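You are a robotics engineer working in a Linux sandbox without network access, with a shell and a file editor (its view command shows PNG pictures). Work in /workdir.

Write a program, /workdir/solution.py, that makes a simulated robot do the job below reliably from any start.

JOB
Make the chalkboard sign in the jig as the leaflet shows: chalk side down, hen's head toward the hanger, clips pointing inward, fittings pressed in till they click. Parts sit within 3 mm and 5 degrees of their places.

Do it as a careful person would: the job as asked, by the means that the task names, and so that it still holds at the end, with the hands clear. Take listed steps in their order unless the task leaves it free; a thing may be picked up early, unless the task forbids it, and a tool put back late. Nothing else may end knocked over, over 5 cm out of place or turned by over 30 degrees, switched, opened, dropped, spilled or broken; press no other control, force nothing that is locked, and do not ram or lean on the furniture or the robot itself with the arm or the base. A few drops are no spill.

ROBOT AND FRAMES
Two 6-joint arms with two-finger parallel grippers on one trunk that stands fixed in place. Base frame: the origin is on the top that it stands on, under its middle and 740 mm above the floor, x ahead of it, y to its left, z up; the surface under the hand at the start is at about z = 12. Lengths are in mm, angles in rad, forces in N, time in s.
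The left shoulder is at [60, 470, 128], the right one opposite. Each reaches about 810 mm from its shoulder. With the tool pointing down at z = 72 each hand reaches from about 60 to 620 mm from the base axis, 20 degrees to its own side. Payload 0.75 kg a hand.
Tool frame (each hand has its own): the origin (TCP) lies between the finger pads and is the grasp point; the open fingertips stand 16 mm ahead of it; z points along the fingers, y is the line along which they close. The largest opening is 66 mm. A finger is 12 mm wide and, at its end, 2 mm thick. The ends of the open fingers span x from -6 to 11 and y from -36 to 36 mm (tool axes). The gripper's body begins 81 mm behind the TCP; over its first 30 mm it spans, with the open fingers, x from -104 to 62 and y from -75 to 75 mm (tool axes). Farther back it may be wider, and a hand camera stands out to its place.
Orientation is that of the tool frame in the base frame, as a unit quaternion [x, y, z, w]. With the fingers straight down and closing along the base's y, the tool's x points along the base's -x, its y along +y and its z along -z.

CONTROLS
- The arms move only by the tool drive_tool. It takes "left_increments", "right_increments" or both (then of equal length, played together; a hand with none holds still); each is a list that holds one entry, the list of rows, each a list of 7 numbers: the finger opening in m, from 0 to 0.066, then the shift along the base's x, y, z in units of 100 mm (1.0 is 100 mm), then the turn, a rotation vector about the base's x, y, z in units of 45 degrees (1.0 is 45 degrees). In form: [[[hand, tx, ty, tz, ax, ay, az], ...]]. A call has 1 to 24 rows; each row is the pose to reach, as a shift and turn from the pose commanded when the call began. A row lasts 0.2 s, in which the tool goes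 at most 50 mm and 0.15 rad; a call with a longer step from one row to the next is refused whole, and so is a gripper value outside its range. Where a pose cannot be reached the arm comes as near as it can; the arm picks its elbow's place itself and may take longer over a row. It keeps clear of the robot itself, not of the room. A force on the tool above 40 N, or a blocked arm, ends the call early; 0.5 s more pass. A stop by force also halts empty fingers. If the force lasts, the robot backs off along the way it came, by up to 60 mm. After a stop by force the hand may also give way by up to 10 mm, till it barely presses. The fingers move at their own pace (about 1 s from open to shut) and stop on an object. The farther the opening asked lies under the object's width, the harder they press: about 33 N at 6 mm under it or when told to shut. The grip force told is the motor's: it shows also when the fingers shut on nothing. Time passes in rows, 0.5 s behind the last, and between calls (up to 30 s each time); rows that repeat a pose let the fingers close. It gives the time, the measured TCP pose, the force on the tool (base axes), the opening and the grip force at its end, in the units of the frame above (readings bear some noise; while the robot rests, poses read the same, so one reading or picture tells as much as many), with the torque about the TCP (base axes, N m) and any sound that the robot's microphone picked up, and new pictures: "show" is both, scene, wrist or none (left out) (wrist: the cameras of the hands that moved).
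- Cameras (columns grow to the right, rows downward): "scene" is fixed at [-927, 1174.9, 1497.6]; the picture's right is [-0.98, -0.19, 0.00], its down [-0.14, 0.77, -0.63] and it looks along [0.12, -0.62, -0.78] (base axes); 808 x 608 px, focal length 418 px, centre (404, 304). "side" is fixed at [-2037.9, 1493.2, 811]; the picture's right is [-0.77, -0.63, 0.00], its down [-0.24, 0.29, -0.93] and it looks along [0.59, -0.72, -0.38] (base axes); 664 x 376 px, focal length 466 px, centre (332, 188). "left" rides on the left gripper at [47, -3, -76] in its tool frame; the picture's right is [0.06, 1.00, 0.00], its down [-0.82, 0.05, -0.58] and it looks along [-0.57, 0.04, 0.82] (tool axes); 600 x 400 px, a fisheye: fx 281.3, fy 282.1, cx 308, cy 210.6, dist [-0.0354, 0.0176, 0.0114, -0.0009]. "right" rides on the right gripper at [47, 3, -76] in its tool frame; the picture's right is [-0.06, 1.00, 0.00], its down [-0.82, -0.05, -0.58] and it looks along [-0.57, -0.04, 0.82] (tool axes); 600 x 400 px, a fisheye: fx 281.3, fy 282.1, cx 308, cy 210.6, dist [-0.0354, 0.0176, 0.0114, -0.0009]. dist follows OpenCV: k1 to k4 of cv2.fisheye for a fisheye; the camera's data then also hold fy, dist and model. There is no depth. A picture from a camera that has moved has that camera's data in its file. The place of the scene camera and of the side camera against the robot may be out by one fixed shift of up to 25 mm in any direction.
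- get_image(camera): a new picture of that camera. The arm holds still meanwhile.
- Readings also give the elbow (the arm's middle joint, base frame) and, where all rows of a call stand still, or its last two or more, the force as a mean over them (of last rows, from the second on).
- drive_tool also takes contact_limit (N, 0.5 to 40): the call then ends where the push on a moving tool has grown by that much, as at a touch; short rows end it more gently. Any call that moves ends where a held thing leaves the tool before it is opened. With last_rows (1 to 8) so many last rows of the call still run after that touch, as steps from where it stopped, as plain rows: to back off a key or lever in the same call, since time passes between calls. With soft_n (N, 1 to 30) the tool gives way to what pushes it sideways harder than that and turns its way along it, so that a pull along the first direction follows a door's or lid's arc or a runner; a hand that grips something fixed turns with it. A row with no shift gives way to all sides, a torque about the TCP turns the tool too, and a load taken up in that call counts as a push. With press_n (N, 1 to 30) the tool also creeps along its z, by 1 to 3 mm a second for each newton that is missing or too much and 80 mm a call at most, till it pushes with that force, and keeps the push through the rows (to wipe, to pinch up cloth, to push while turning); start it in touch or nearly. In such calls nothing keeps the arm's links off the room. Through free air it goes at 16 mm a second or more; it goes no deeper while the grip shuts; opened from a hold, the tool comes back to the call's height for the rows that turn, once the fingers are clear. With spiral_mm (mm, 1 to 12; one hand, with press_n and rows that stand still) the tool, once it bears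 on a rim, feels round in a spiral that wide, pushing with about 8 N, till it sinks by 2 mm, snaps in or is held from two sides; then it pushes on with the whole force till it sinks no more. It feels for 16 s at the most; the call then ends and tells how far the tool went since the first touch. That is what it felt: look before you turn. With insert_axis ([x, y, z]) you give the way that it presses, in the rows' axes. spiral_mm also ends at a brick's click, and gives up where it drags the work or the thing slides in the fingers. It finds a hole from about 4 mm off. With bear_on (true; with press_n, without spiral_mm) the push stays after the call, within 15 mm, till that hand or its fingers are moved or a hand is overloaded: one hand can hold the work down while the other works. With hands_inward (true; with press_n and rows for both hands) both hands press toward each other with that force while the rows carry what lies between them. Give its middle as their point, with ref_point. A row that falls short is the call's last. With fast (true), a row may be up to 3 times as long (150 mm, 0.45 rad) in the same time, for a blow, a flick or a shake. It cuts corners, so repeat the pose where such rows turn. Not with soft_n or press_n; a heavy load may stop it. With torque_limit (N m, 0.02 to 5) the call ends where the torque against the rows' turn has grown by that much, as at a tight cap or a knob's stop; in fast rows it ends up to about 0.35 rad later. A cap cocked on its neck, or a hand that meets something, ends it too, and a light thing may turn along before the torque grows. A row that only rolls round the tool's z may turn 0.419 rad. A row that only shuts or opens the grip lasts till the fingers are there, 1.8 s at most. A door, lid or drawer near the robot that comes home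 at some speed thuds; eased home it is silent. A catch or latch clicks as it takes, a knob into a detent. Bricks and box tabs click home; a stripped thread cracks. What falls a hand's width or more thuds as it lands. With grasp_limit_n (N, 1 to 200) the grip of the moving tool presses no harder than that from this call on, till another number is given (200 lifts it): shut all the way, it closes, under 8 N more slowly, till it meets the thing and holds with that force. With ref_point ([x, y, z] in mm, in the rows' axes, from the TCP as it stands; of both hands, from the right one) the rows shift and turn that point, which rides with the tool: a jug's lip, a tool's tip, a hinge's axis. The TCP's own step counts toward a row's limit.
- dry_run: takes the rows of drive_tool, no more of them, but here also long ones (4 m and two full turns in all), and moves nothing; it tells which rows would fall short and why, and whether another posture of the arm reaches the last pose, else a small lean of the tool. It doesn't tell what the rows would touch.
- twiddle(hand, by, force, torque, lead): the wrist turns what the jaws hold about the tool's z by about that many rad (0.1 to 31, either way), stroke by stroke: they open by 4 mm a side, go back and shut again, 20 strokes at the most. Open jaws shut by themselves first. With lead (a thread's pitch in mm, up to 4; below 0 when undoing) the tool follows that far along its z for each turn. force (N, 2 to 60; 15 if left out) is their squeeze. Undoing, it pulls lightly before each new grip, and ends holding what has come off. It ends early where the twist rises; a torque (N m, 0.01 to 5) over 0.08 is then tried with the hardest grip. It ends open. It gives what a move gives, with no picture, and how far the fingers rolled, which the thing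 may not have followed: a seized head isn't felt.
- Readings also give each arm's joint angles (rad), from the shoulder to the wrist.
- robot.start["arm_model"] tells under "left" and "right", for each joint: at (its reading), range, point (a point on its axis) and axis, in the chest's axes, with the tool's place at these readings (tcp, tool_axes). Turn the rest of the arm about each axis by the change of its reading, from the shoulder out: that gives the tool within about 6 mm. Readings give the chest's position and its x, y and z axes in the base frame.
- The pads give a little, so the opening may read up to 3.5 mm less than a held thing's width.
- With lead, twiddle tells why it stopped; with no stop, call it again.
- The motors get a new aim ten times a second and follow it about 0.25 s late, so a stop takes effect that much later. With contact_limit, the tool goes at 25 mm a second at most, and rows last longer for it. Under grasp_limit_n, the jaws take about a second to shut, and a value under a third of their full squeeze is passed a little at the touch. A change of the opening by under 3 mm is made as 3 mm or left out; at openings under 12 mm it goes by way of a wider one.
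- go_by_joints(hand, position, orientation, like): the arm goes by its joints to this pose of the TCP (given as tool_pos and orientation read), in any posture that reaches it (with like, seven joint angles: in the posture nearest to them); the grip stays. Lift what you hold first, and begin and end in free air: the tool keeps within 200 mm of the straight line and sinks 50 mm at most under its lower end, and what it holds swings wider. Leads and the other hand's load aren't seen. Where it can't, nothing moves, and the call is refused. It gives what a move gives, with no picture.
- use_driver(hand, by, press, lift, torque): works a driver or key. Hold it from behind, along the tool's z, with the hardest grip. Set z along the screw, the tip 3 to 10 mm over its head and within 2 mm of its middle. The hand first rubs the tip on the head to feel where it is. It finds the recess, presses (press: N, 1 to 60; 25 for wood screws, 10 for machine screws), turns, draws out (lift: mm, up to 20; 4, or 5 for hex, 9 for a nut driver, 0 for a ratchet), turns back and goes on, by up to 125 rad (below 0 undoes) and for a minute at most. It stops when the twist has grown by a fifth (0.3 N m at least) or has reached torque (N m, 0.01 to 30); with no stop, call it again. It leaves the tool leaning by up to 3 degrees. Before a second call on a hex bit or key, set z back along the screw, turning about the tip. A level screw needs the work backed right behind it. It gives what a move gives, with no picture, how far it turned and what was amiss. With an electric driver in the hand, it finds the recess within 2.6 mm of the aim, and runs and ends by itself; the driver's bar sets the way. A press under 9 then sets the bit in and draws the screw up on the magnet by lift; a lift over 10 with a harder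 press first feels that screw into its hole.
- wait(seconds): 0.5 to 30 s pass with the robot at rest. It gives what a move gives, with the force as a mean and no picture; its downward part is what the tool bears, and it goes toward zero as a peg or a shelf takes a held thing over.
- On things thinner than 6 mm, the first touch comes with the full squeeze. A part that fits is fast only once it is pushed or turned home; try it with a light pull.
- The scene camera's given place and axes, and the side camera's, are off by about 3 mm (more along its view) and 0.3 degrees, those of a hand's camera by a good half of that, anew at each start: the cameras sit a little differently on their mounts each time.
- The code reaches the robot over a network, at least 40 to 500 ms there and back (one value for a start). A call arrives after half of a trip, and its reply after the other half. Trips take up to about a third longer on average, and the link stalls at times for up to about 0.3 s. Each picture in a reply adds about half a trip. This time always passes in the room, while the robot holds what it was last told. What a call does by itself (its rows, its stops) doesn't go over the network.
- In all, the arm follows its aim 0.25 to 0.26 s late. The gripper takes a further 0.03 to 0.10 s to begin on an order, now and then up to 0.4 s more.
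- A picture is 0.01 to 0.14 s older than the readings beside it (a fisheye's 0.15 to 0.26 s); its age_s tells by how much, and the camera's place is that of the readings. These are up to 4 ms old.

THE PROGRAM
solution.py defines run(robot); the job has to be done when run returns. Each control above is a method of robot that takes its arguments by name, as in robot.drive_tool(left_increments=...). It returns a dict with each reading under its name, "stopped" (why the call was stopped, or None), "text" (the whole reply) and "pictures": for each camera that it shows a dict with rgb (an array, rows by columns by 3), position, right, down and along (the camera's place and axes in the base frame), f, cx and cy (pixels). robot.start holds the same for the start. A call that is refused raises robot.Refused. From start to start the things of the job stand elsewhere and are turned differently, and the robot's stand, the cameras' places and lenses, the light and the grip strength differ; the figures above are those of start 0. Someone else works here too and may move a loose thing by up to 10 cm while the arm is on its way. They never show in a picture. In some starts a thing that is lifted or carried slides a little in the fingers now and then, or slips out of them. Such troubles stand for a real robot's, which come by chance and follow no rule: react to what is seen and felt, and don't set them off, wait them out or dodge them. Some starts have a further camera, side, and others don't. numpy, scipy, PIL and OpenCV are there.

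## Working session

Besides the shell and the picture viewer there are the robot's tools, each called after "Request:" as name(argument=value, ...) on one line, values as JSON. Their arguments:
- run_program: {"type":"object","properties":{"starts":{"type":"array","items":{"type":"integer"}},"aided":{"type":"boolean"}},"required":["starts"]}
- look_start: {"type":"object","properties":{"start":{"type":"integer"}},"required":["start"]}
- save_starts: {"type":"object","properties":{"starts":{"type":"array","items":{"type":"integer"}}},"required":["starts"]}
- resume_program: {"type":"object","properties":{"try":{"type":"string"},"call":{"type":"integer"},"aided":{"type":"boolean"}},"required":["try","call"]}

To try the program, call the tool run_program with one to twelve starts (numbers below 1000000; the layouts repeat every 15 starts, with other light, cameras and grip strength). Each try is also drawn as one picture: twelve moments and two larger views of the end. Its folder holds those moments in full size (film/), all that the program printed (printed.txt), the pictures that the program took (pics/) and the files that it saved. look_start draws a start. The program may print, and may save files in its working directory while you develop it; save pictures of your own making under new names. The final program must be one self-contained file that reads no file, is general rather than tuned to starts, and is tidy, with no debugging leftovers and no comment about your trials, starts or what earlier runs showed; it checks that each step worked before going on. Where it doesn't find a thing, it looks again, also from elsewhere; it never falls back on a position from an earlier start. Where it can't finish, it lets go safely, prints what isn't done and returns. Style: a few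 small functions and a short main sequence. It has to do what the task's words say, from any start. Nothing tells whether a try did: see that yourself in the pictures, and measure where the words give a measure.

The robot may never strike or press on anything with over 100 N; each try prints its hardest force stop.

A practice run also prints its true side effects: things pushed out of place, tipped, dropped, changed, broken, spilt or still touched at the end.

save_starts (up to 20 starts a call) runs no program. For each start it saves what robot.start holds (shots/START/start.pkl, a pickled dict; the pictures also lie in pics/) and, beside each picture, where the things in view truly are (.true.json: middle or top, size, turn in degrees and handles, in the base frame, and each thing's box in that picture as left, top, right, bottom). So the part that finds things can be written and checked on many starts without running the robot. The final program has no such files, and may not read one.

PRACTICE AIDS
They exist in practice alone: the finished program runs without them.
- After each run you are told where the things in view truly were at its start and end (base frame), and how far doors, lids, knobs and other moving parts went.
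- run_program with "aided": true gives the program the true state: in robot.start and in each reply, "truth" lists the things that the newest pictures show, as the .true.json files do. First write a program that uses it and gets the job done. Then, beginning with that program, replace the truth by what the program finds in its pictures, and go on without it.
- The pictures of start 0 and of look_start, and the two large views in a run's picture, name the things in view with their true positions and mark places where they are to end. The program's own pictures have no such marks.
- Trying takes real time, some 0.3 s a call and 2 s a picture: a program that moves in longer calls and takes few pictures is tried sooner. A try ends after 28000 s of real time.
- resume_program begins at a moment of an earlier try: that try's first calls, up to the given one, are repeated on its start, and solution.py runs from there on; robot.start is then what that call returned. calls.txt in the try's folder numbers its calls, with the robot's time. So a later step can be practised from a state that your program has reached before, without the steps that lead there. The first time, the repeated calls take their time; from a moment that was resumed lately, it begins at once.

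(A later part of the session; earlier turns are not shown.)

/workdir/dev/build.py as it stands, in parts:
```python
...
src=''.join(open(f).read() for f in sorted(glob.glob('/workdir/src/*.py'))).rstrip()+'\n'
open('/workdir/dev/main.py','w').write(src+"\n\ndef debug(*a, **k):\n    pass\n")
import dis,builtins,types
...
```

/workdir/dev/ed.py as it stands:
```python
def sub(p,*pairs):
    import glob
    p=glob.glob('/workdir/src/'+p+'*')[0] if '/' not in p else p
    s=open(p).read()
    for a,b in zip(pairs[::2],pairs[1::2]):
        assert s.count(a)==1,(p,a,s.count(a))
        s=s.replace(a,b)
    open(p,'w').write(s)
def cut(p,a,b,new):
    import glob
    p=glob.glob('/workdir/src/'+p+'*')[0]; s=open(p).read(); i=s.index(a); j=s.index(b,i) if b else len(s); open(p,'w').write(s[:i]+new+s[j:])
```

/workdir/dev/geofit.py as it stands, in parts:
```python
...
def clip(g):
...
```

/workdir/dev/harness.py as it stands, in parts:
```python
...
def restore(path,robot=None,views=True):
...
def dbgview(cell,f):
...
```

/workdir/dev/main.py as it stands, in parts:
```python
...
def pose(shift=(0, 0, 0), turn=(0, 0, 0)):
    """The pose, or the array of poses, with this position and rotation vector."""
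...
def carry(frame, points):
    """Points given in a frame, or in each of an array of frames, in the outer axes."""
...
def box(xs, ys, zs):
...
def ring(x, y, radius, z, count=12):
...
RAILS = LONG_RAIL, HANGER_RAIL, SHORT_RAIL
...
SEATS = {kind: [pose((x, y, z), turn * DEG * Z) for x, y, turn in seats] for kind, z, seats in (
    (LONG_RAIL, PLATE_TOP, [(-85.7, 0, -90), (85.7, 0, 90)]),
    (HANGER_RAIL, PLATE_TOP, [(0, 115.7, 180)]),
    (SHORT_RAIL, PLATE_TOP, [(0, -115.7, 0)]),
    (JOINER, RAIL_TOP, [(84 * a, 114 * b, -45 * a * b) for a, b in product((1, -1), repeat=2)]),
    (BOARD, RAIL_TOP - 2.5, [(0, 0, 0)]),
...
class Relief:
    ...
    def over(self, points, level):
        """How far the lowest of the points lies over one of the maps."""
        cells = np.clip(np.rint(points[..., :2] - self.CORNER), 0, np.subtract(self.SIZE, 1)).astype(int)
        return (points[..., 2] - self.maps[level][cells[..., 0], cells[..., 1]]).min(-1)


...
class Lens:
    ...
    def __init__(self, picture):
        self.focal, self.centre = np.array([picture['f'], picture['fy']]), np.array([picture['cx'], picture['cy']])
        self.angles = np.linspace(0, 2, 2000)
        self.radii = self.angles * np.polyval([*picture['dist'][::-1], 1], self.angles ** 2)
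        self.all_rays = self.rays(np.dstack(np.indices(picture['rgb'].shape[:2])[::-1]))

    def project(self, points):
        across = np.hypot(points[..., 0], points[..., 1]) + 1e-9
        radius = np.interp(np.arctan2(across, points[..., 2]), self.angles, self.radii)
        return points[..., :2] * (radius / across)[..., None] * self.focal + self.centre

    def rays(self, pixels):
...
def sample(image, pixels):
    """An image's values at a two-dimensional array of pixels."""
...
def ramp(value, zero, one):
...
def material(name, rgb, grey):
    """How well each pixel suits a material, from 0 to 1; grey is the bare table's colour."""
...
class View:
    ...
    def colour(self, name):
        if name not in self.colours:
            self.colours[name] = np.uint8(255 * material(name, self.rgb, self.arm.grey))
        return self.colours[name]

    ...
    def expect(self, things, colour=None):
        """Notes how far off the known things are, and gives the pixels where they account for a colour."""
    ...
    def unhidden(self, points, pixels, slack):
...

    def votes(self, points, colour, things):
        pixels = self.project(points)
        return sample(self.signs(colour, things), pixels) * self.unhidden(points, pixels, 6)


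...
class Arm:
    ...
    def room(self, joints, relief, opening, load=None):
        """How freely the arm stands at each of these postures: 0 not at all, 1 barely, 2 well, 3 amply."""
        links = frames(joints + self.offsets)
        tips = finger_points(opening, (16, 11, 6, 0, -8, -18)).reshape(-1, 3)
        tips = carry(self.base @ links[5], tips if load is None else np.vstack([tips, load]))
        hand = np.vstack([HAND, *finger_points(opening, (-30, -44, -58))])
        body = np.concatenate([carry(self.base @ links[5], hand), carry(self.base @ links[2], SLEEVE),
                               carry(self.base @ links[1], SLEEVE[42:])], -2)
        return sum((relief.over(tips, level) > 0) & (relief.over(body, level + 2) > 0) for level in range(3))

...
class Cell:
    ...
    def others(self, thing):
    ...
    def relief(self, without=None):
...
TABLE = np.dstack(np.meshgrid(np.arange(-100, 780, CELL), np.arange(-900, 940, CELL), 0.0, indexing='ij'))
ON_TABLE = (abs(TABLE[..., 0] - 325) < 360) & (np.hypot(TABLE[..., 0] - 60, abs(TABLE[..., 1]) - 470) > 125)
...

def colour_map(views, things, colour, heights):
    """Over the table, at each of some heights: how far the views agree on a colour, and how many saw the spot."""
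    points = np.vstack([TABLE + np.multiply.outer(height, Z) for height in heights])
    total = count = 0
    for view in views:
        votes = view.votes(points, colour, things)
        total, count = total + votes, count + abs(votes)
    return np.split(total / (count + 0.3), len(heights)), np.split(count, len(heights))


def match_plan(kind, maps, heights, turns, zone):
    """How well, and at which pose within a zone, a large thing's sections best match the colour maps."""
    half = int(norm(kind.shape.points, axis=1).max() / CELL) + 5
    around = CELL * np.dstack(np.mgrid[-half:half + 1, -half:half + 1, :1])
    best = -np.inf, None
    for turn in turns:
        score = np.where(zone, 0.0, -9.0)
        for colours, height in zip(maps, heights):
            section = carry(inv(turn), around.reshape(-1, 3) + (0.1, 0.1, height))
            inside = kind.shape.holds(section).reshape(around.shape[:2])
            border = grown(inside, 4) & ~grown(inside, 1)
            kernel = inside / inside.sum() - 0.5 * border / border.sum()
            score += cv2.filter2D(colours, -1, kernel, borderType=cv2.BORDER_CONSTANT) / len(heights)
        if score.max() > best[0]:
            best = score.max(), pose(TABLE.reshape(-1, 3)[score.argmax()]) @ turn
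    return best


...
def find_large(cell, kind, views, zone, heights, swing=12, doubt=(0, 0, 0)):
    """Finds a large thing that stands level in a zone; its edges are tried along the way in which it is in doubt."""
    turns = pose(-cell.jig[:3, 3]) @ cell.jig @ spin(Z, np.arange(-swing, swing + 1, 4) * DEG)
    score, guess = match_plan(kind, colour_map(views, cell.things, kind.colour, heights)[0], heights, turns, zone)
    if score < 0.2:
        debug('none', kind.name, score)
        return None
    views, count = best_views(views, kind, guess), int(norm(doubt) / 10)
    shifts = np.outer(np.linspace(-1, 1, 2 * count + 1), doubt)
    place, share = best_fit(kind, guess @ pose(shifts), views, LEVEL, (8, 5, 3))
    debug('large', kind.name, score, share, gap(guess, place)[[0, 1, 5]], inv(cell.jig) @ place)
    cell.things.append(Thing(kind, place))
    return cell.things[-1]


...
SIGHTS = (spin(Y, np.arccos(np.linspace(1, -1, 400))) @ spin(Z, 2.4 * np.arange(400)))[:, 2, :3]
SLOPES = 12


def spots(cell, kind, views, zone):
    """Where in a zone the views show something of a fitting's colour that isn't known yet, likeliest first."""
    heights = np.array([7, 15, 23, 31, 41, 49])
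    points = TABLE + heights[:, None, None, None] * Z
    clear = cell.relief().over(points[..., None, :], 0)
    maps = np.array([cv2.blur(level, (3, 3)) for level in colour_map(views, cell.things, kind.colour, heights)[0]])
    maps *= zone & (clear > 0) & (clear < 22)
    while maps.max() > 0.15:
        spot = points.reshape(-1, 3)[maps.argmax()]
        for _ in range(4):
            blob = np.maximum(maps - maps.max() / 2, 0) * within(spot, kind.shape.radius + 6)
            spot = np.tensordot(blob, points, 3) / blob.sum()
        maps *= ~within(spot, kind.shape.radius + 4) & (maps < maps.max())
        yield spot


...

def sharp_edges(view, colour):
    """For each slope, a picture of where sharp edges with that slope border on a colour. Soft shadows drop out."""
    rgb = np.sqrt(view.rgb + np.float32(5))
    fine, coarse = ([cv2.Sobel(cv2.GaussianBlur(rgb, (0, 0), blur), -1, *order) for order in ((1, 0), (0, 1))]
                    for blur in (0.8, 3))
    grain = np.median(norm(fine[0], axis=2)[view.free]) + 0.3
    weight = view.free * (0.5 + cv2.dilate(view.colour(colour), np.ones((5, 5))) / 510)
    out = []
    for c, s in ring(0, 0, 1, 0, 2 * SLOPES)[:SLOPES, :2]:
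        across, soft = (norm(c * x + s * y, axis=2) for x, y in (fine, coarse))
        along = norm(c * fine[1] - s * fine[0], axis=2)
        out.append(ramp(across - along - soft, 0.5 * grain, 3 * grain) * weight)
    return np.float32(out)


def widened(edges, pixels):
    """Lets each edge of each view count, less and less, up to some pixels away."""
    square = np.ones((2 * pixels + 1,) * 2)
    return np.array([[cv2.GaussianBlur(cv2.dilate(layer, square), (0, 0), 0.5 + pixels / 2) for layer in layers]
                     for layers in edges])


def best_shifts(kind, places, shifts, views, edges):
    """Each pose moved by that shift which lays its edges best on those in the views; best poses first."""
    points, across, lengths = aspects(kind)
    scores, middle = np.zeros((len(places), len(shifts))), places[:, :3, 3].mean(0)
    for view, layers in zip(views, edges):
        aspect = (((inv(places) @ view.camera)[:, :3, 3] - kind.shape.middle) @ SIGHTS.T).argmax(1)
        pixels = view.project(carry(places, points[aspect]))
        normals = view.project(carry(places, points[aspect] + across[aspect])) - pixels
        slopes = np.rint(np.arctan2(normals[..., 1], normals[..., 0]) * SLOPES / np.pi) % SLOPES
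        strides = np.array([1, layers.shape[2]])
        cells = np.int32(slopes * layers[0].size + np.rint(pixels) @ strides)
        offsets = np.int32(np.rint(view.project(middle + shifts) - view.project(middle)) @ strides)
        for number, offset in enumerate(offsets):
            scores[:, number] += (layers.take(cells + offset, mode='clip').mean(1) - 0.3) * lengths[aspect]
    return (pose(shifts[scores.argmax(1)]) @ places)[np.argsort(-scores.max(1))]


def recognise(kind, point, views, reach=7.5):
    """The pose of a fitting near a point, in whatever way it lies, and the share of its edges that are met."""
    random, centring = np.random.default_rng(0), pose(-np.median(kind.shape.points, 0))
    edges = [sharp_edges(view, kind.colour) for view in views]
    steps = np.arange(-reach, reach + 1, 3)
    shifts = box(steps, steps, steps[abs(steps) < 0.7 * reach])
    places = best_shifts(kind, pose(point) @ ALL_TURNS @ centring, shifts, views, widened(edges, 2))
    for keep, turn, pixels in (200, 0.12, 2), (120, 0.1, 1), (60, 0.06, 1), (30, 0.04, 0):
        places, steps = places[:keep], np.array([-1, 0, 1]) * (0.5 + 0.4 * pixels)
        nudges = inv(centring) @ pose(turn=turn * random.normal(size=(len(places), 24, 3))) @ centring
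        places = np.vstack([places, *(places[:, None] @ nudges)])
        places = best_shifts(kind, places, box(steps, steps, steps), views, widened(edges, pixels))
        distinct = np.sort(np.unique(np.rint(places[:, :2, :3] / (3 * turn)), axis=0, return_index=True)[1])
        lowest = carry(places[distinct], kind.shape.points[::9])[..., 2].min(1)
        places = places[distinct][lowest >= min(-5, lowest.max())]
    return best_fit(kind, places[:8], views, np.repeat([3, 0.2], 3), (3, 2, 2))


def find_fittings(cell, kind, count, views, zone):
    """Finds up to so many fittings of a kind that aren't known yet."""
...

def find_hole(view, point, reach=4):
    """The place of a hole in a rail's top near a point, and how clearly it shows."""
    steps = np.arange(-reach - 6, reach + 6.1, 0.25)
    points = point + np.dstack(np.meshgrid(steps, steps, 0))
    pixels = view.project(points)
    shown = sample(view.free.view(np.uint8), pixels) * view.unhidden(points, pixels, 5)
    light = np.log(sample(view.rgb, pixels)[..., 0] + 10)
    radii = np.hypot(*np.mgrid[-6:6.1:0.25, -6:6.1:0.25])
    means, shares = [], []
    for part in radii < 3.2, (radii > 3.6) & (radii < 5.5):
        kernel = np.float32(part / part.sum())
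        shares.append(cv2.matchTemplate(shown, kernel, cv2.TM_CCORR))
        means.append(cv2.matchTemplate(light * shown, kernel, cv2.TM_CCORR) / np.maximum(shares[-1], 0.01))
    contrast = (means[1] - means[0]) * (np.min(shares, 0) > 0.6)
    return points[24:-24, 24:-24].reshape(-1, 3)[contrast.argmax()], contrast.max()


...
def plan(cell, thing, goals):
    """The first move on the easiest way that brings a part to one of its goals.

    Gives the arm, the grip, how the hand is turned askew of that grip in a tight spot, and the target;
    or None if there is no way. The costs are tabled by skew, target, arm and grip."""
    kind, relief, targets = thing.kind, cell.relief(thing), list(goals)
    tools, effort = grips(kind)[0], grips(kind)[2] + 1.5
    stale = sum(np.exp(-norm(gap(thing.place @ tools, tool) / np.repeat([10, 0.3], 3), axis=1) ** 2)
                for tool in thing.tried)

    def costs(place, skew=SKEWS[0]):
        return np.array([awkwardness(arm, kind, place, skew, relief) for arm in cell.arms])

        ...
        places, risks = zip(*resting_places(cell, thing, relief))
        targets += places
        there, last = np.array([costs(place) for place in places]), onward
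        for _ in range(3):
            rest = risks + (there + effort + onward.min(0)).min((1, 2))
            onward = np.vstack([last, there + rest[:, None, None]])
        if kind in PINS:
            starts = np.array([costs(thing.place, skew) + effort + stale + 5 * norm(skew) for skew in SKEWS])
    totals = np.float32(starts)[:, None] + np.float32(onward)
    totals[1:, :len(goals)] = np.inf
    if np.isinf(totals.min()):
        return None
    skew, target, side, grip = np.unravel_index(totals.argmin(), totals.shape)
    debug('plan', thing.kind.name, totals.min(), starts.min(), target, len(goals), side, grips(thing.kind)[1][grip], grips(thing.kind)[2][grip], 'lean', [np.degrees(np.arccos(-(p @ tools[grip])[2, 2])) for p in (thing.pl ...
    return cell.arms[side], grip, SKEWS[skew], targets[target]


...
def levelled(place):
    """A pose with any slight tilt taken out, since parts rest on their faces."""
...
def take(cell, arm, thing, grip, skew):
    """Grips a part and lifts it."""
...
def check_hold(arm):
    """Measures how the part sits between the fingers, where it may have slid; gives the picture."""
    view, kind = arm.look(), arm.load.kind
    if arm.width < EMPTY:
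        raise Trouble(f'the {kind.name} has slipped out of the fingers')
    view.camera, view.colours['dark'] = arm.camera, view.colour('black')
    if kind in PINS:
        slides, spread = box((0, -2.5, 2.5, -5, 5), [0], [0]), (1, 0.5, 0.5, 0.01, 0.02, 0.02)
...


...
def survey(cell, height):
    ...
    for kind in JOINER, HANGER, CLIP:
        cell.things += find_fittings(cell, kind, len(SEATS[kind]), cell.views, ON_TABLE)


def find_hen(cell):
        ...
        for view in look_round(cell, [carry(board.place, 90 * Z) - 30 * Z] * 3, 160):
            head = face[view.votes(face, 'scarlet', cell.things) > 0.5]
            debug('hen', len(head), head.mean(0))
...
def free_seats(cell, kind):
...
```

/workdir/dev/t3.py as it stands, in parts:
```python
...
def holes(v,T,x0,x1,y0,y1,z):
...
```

```bash
cd /workdir; cp -r src /tmp/src_before_opt; cat > /tmp/e.py <<'E'
import sys; sys.path.insert(0,'/workdir/dev')
from ed import *
sub('d_','''        self.angles = np.linspace(0, 2, 2000)
        self.radii = self.angles * np.polyval([*picture['dist'][::-1], 1], self.angles ** 2)
        self.all_rays = self.rays(np.dstack(np.indices(picture['rgb'].shape[:2])[::-1]))

    def project(self, points):
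        across = np.hypot(points[..., 0], points[..., 1]) + 1e-9
        radius = np.interp(np.arctan2(across, points[..., 2]), self.angles, self.radii)
        return points[..., :2] * (radius / across)[..., None] * self.focal + self.centre
''','''        self.angles = np.linspace(0, 2, 400)
        self.radii = self.angles * np.polyval([*picture['dist'][::-1], 1], self.angles ** 2)
        self.all_rays = np.float32(self.rays(np.dstack(np.indices(picture['rgb'].shape[:2])[::-1])))

    def project(self, points):
        x, y, z = np.moveaxis(points, -1, 0)
        across = np.sqrt(x * x + y * y) + 1e-9
        scale = np.interp(np.arctan2(across, z), self.angles, self.radii) / across
        return np.stack([x * scale * self.focal[0] + self.centre[0], y * scale * self.focal[1] + self.centre[1]], -1)
''','''        if name not in self.colours:
            self.colours[name] = np.uint8(255 * material(name, self.rgb, self.arm.grey))
''','''        if name not in self.colours:
            self.colours = {name: np.uint8(255 * material(name, self.rgb, self.arm.grey))}
''')
sub('i_',"view.camera, view.colours['dark'] = arm.camera, view.colour('black')","view.camera, view.colours = arm.camera, {'dark': view.colour('black')}")
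cut('f_','def colour_map','def match_plan','''def colour_map(views, things, colour, heights):
    """Over the table, at each of some heights: how far the views agree on a colour."""
    total, count = np.zeros((2, len(heights), *ON_TABLE.shape), np.float32)
    for view in views:
        votes = view.votes((TABLE + height * Z for height in heights), colour, things)
        total, count = total + votes, count + abs(votes)
    return total / (count + 0.3)


''')
sub('f_',"kind.colour, heights)[0], heights","kind.colour, heights), heights")
sub('d_','''    def votes(self, points, colour, things):
        pixels = self.project(points)
        return sample(self.signs(colour, things), pixels) * self.unhidden(points, pixels, 6)
''','''    def votes(self, layers, colour, things):
        """The signs at several layers of points."""
        signs, out = self.signs(colour, things), []
        for points in layers:
            pixels = self.project(points)
            out.append(sample(signs, pixels) * self.unhidden(points, pixels, 6))
        return np.array(out)
''')
sub('j_',"head = face[view.votes(face, 'scarlet', cell.things) > 0.5]","head = face[view.votes([face], 'scarlet', cell.things)[0] > 0.5]")
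sub('g_','''    points = TABLE + heights[:, None, None, None] * Z
    clear = cell.relief().over(points[..., None, :], 0)
    maps = np.array([cv2.blur(level, (3, 3)) for level in colour_map(views, cell.things, kind.colour, heights)[0]])
''','''    maps = np.array([cv2.blur(level, (3, 3)) for level in colour_map(views, cell.things, kind.colour, heights)])
    points = np.float32([TABLE + height * Z for height in heights])
    clear = points[..., 2] + cell.relief().over(TABLE[:, :, None], 0)
''',
'''SLOPES = 12
''','''SLOPES = 12
WINDOW = np.dstack(np.mgrid[-110:111, -110:111][::-1])
''')
cut('g_','def sharp_edges','def widened','''def sharp_edges(view, point, colour):
    """For each slope, a window round a point that shows where sharp edges, not soft shadows, border on a colour."""
    rgb, window = np.sqrt(view.rgb + np.float32(5)), np.rint(view.project(point)) + WINDOW
    grain = np.median(norm(cv2.Sobel(cv2.GaussianBlur(rgb, (0, 0), 0.8), -1, 1, 0)[view.free], axis=1)) + 0.3
    fine, coarse = ([sample(cv2.Sobel(cv2.GaussianBlur(rgb, (0, 0), blur), -1, dx, 1 - dx), window) for dx in (1, 0)]
                    for blur in (0.8, 3))
    weight = sample(view.free * (0.5 + cv2.dilate(view.colour(colour), np.ones((5, 5))) / 510), window)
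    out = []
    for c, s in np.float32(ring(0, 0, 1, 0, 2 * SLOPES)[:SLOPES, :2]):
        across, soft = (norm(c * x + s * y, axis=2) for x, y in (fine, coarse))
        along = norm(c * fine[1] - s * fine[0], axis=2)
        out.append(ramp(across - along - soft, 0.5 * grain, 3 * grain) * weight)
    return np.float32(out)


''')
sub('g_','def best_shifts(kind, places, shifts, views, edges):','def best_shifts(kind, point, places, shifts, views, edges):',
"cells = np.int32(slopes * layers[0].size + np.rint(pixels) @ strides)","corner = np.rint(view.project(point)) + WINDOW[0, 0]\n        cells = np.int32(slopes * layers[0].size + (np.rint(pixels) - corner) @ strides)",
"sharp_edges(view, kind.colour) for","sharp_edges(view, point, kind.colour) for",
"best_shifts(kind, pose(point) @","best_shifts(kind, point, pose(point) @",
"best_shifts(kind, places, box(","best_shifts(kind, point, places, box(")
cut('g_','def find_hole',None,'''def hole_map(view, plane, reaches):
    """Points on a plane, four to the mm up to some reach along its x and y, and how clearly a hole shows at each."""
    points = carry(plane, np.dstack(np.meshgrid(*(np.arange(-reach - 6, reach + 6.1, 0.25) for reach in reaches), 0)))
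    pixels = view.project(points)
    shown = sample(view.free.view(np.uint8), pixels) * view.unhidden(points, pixels, 5)
    light = np.log(sample(view.rgb, pixels)[..., 0] + 10)
    radii = np.hypot(*np.mgrid[-6:6.1:0.25, -6:6.1:0.25])
    means, shares = [], []
    for part in radii < 3.2, (radii > 3.6) & (radii < 5.5):
        kernel = np.float32(part / part.sum())
        shares.append(cv2.matchTemplate(shown, kernel, cv2.TM_CCORR))
        means.append(cv2.matchTemplate(light * shown, kernel, cv2.TM_CCORR) / np.maximum(shares[-1], 0.01))
    return points[24:-24, 24:-24], (means[1] - means[0]) * (np.min(shares, 0) > 0.6)


def find_hole(view, point):
    """The place of a hole in a rail's top near a point, and how clearly it shows."""
    points, contrasts = hole_map(view, pose(point), (4, 4))
    return points.reshape(-1, 3)[contrasts.argmax()], contrasts.max()


def read_rail(place, views):
    """The kind and the pose of a rail that lies about at a place, by the pattern of its holes."""
    reaches = 217, 10
    maps = np.dstack([cv2.dilate(hole_map(view, place @ pose(22 * Z), reaches)[1], np.ones((25, 25))) for view in views])

    def support(option):
        columns, rows = np.rint(4 * (carry(option[1], option[0].shape.holes)[:, :2] + reaches)).astype(int).T
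        seen = maps[rows, columns] != 0
        return np.sum((np.tanh(maps[rows, columns]) - 0.35) * seen / (seen.sum(1, keepdims=True) + 0.3))

    slides = [pose(x * X, turn * Z) for x in range(-108, 109, 4) for turn in (0, np.pi)]
    kind, slide = max(product(RAILS, slides), key=support)
    return kind, place @ slide


''')
sub('h_','''    totals = np.float32(starts)[:, None] + np.float32(onward)
    totals[1:, :len(goals)] = np.inf
    if np.isinf(totals.min()):
        return None
    skew, target, side, grip = np.unravel_index(totals.argmin(), totals.shape)
''','''    totals = np.vstack([starts[0] + onward[:len(goals)], starts.min(0) + onward[len(goals):]])
    if np.isinf(totals.min()):
        return None
    target, side, grip = np.unravel_index(totals.argmin(), totals.shape)
    skew = starts[:, side, grip].argmin() * (target >= len(goals))
''',"The costs are tabled by skew, target, arm and grip.","The costs are tabled by skew or target, arm and grip.")
sub('c_','''        """How far the lowest of the points lies over one of the maps."""
        cells = np.clip(np.rint(points[..., :2] - self.CORNER), 0, np.subtract(self.SIZE, 1)).astype(int)
        return (points[..., 2] - self.maps[level][cells[..., 0], cells[..., 1]]).min(-1)
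''','''        """How far the lowest of the points lies over one of the maps, or over each of a slice of them."""
        rows, columns = (np.clip(np.int32(points[..., i] + (0.5 - self.CORNER[i])), 0, self.SIZE[i] - 1) for i in (0, 1))
        heights = self.maps.reshape(len(self.maps), -1)[level].take(rows * self.SIZE[1] + columns, -1)
        return (np.float32(points[..., 2]) - heights).min(-1)
''')
sub('e_',"return sum((relief.over(tips, level) > 0) & (relief.over(body, level + 2) > 0) for level in range(3))","return np.sum((relief.over(tips, slice(0, 3)) > 0) & (relief.over(body, slice(2, 5)) > 0), 0)")
E
python3 /tmp/e.py && python3 dev/build.py && cd dev && python3 replay.py 041_start40 74 2>&1| cut -c1-170 | head -64
```

```text
8 190MB calibrate 9 0.51 [348.69  30.39   0.  ] ([ 48.2  -2.8 -76.9] [ 44.34   2.1  -74.2 ]) [-0.24 -0.14 -0.36  0.65  0.01  0.76 -0.41 -0
13 219MB calibrate 19 0.65 [348.34  29.63  -0.  ] ([ 48.08  -2.7  -76.95] [ 44.35   1.94 -74.2 ]) [-0.33  0.14 -0.5   0.64 -0.01  0.7  -0.3
17 247MB large tray 1.37 0.79 [ 0.43 -0.71  0.  ] <[ -39.7 -314.4   -0. ] [ 0. -0. -0.]>
18 247MB large stand 0.93 0.58 [16.93 -0.51  0.  ] <[ 124.8 -314.1   -0. ] [ 0.1 -0.  -0. ]>
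20 247MB large rack 0.87 0.36 [  0.43 -27.01  -0.  ] <[ -59.5 -624.7   -0. ] [-0.1  0.   0. ]>
22 247MB large post 0.96 0.27 [ 3.98 -5.08  0.05] <[  76.1 -674.7    0. ] [ 2.6  0.  -0. ]>
25 247MB large leaflet 0.98 0.55 [ 3.04 -1.84 -0.  ] <[186.7 -15.3   0. ] [-0.2  0.   0. ]>
27 247MB large long rail 1.34 0.76 [-0.39  0.62  0.02] <[ 27.1 347.   -0. ] [-90.8   0.    0. ]>
29 247MB large long rail 1.34 0.70 [-0.93 -1.57  0.03] <[-149.4  208.7   -0. ] [73.6 -0.  -0. ]>
31 247MB large short rail 1.38 0.77 [ 0.96  1.31 -0.  ] <[-43.6 355.7  -0. ] [-96.2  -0.   -0. ]>
32 247MB large short rail 1.29 0.82 [ 0.73  0.93 -0.03] <[152.2 319.4  -0. ] [70.2  0.   0. ]>
40 286MB spot joiner [ 421.33 -176.28   11.55] <[ 421.1 -175.     9.1] [-110.2    0.7    5.5]> 0.80
43 286MB spot joiner [ 430.99 -376.99   12.34] <[ 430.8 -376.1   10.2] [ 0.7 -1.6  1.8]> 0.76
46 286MB spot joiner [  84.43 -188.11   11.85] <[  86.  -187.     9.7] [123.   -0.3  -1.6]> 0.82
49 286MB spot joiner [ 361.47 -435.25   12.17] <[ 362.7 -435.    10. ] [-109.4    1.3   11.1]> 0.71
58 288MB spot hanger [ 206.83 -471.29   14.74] <[ 208.5 -472.8    9.8] [-67.5  -0.8   2.3]> 0.66
66 289MB spot clip [ 142.09 -127.2     8.41] <[ 144.5 -129.     5.9] [176.3  86.8  52.6]> 0.77
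69 289MB spot clip [498.39 -19.78   9.01] <[504.8 -21.8   6.8] [  -6.5   85.9 -130.3]> 0.63
73 289MB spot clip [ 105.57 -324.22    9.13] <[ 104.2 -324.3    6.1] [166.   88.1 -33.1]> 0.53
76 289MB spot clip [ 602.49 -366.58    8.86] <[ 600.5 -368.3    6. ] [-24.7  87.8  33.1]> 0.61
call 74 cpu 66 peak MB 289
         5566583 function calls (5565383 primitive calls) in 62.203 seconds

   Ordered by: cumulative time
   List reduced from 608 to 110 due to restriction <'main.py'>
   List reduced from 110 to 45 due to restriction <45>

   ncalls  tottime  percall  cumtime  percall filename:lineno(function)
        1    0.000    0.000   62.175   62.175 /workdir/dev/main.py:1698(run)
        1    0.000    0.000   62.080   62.080 /workdir/dev/main.py:1604(get_bearings)
        1    0.000    0.000   61.487   61.487 /workdir/dev/main.py:1570(survey)
        3    0.004    0.001   32.711   10.904 /workdir/dev/main.py:1021(find_fittings)
        9    0.068    0.008   21.742    2.416 /workdir/dev/main.py:1003(recognise)
       12    0.164    0.014   18.514    1.543 /workdir/dev/main.py:850(colour_map)
      384    0.140    0.000   18.301    0.048 /workdir/dev/main.py:384(votes)
        9    0.001    0.000   16.749    1.861 /workdir/dev/main.py:895(find_large)
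       45    2.472    0.055   16.113    0.358 /workdir/dev/main.py:985(best_shifts)
    17535    0.085    0.000   11.171    0.001 /workdir/dev/main.py:329(project)
       12    0.111    0.009   10.871    0.906 /workdir/dev/main.py:934(spots)
        1    0.001    0.001    9.675    9.675 /workdir/dev/main.py:910(find_bench)
      167    0.270    0.002    7.973    0.048 /workdir/dev/main.py:413(fit)
    17535    3.932    0.000    7.293    0.000 /workdir/dev/main.py:273(project)
       33    0.001    0.000    7.123    0.216 /workdir/dev/main.py:716(look_from)
       36    0.012    0.000    6.226    0.173 /workdir/dev/main.py:640(travel)
       42    0.007    0.000    5.984    0.142 /workdir/dev/main.py:684(relief)
       18    0.000    0.000    5.983    0.332 /workdir/dev/main.py:431(best_fit)
      129    0.002    0.000    5.982    0.046 /workdir/dev/main.py:432(<genexpr>)
       42    0.665    0.016    5.977    0.142 /workdir/dev/main.py:237(__init__)
      384    0.292    0.001    5.642    0.015 /workdir/dev/main.py:378(signs)
        3    1.293    0.431    5.304    1.768 /workdir/dev/main.py:950(aspects)
     1836    0.717    0.000    5.236    0.003 /workdir/dev/main.py:393(match_edges)
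     3340    1.090    0.000    5.060    0.002 /workdir/dev/main.py:375(unhidden)
        2    0.001    0.001    4.909    2.455 /workdir/dev/main.py:746(sweep)
        2    0.002    0.001    4.833    2.417 /workdir/dev/main.py:802(calibrate)
    36345    4.493    0.000    4.626    0.000 /workdir/dev/main.py:54(carry)
        9    0.310    0.034    4.374    0.486 /workdir/dev/main.py:859(match_plan)
     3036    0.570    0.000    4.103    0.001 /workdir/dev/main.py:106(edges)
    10531    0.054    0.000    3.382    0.000 /workdir/dev/main.py:285(sample)
     2301    0.086    0.000    3.258    0.001 /workdir/dev/main.py:345(colour)
  362/330    1.939    0.005    3.172    0.010 /workdir/dev/main.py:298(material)
     6744    1.438    0.000    3.056    0.000 /workdir/dev/main.py:96(hit)
      384    0.350    0.001    2.888    0.008 /workdir/dev/main.py:364(expect)
       54    0.171    0.003    2.487    0.046 /workdir/dev/main.py:768(sight_jig)
       27    0.335    0.012    2.446    0.091 /workdir/dev/main.py:963(sharp_edges)
```

```bash
cd /workdir; cat > /tmp/e.py <<'E'
import sys; sys.path.insert(0,'/workdir/dev')
from ed import *
sub('j_','''        cell.things += find_fittings(cell, kind, len(SEATS[kind]), cell.views, ON_TABLE)
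''','''        cell.things += find_fittings(cell, kind, len(SEATS[kind]), cell.views, ON_TABLE)
    cell.views = []
''')
E
python3 /tmp/e.py && python3 dev/build.py && cd dev && sed -i 's/Pool(6)/Pool(2)/' t44.py && time timeout 500 python3 t44.py
```

```text
start30 90:68/68/71(0.1,0.7) 116:59/59/59(0.0,0.2) 123:85/85/86(0.0,0.0) 148:66/66/66(0.1,0.4) 154:85/85/86(0.1,0.2) 180:66/66/66(0.1,0.6) 186:65/65/66(0.0,0.4) 212:71/71/71(0.1,0.1)
start31 91:84/84/85(0.0,0.2) 118:66/66/67(0.0,0.3) 124:70/71/71(0.0,0.2) 149:65/65/65(0.0,0.8) 155:80/81/81(0.0,0.0) 161:79/79/79(0.0,0.2) 190:68/69/69(0.1,0.8) 196:83/83/83(0.0,0.1) 230:72/72/73(0.0,0.2)
start33 92:64/63/64(0.0,0.2) 116:61/61/62(0.0,1.1) 122:66/66/67(0.1,0.5) 151:65/65/65(0.0,0.1) 157:75/75/75(0.2,0.2) 186:66/65/65(0.0,0.2) 192:75/74/77(0.1,0.9) 217:68/69/69(0.1,0.1)
start36 90:77/77/77(0.1,0.1) 100:72/70/70(0.2,0.5) 124:67/67/67(0.1,0.2) 130:79/78/79(0.1,0.5) 156:64/64/64(0.0,0.2) 162:73/73/74(0.1,0.3) 168:74/73/74(0.0,0.1) 196:66/66/66(0.0,0.8) 202:78/79/78(0.1,0.3) 229:64/65/64(0.0,0.6)
start38 92:67/67/67(0.1,0.2) 116:61/61/63(0.0,0.4) 122:74/74/75(0.1,0.3) 128:68/67/68(0.1,0.5) 156:58/57/58(0.1,1.0) 162:71/71/71(0.0,0.1) 185:50/50/49(0.1,0.3) 191:68/67/70(0.1,0.2) 215:58/58/58(0.1,1.0)
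start39 90:81/81/80(0.1,0.1) 114:65/65/65(0.0,0.2) 120:86/86/86(0.0,0.1) 146:63/62/64(0.1,0.5) 152:85/86/85(0.1,0.1) 174:71/71/70(0.1,0.4) 180:81/81/81(0.0,0.1) 215:62/62/62(0.0,0.1)
real	0m29.388s
user	0m53.986s
sys	0m1.656s
```

```bash
cd /workdir/dev; cat > t45.py <<'E'
from harness import *
import re,resource
from multiprocessing import Pool
def job(d):
    out=[]; cps=sorted(int(f.split('/n')[-1][:-4]) for f in glob.glob(d+'/n*.pkl')); L=list(open(d+'/dbg.txt'))
    for i,l in enumerate(L):
        if re.search(r'examine (joiner|clip|hanger) <',l):
            n=int(l[1:].split()[0]); fs=[f for f in sorted(glob.glob(d+'/dbg/*_examine.pkl')) if int(f.split('/')[-1][:4])<=n][-2:]
            cell,_=restore(d+'/n%d.pkl'%max(c for c in cps if c<n-2),views=False)
            it=[dbgview(cell,f) for f in fs]; views=[i[0] for i in it]; t=it[0][1][0]
            t0=min((x for x in cell.things if x.kind is t.kind),key=lambda x:norm(x.middle-t.middle))
            if norm(t0.middle-t.middle)>20: continue
            for v in views: v.expect(cell.others(t0))
            c=time.process_time(); p,s=recognise(t.kind,t0.middle,views); c=time.process_time()-c
            A,B=carry(levelled(p),t.kind.shape.points),carry(t.place,t.kind.shape.points)
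            o='%d:%s/%.0f(%.1f)'%(n,l.split('>')[1].split()[0][2:],100*s,norm(A[:,None]-B,axis=2).min(1).max())
            if i+2<len(L) and ' plan ' in L[i+2]:
                got=[]; M.debug=lambda *a,**k: got.append(a)
                t0.place=t.place; c=time.process_time(); plan(cell,t0,free_seats(cell,t.kind)); c=time.process_time()-c
                o+='[%s/%.2f %.0fs]'%(L[i+2].split()[4],got[0][2],c)
            out.append(o)
    return d[-7:]+' '+' '.join(out)+' MB %d'%(resource.getrusage(0).ru_maxrss//1024)
with Pool(2) as p: print(*p.map(job,['/workdir/runs/038_start30','/workdir/runs/038_start36']),sep='\n')
E
time timeout 560 python3 t45.py
```

```text
start30 217:89/89(0.0)[2.76/2.76 4s] 260:64/64(0.0)[3.19/3.19 1s] 294:84/84(0.1)[2.19/2.19 1s] 320:79/79(0.0)[4.19/4.19 14s] 340:71/71(0.0)[2.19/2.19 0s] 413:67/67(0.0)[6.83/6.83 20s] 434:64/64(0.0)[3.67/3.67 1s] 458:76/76(0.0)[5.55/5.55 16s] 477:58/58(0.1)[4.58/4.58 17s] 503:61/61(0.0)[5.95/5.95 15s] 523:59/59(0.1)[4.78/4.78 17s] 552:70/69(0.1)[5.69/5.69 17s] 581:58/58(0.0)[8.40/8.40 16s] 600:68/68(0.0)[7.80/7.80 17s] 622:67/67(0.0)[5.70/5.70 17s] 647:59/59(0.2)[5.06/5.06 22s] 668:53/53(0.4)[2.19/2.19 1s] MB 178
start36 235:72/72(0.2)[3.08/3.08 4s] 274:72/72(0.1)[6.24/6.24 14s] 294:77/77(0.0)[3.10/3.10 1s] 325:80/80(0.0)[2.20/2.20 0s] 360:75/75(0.0)[3.08/3.08 0s] 423:59/59(0.0)[6.74/6.74 20s] 442:71/71(0.0)[4.50/4.50 17s] 468:62/62(0.1)[5.74/5.74 17s] 493:65/65(0.1)[4.38/4.38 1s] 522:58/58(0.0)[6.40/6.40 15s] 542:70/71(0.1)[4.40/4.40 1s] 569:55/55(0.2)[5.95/5.95 16s] 590:66/66(0.1)[4.78/4.78 17s] 620:64/64(0.0)[8.04/8.04 16s] 640:59/59(0.0)[4.50/4.50 0s] 669:55/55(0.1)[3.68/3.89 23s] 692:59/59(0.0)[1.79/2.00 1s] MB 179
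real	3m56.595s
user	7m13.116s
sys	0m2.421s
```

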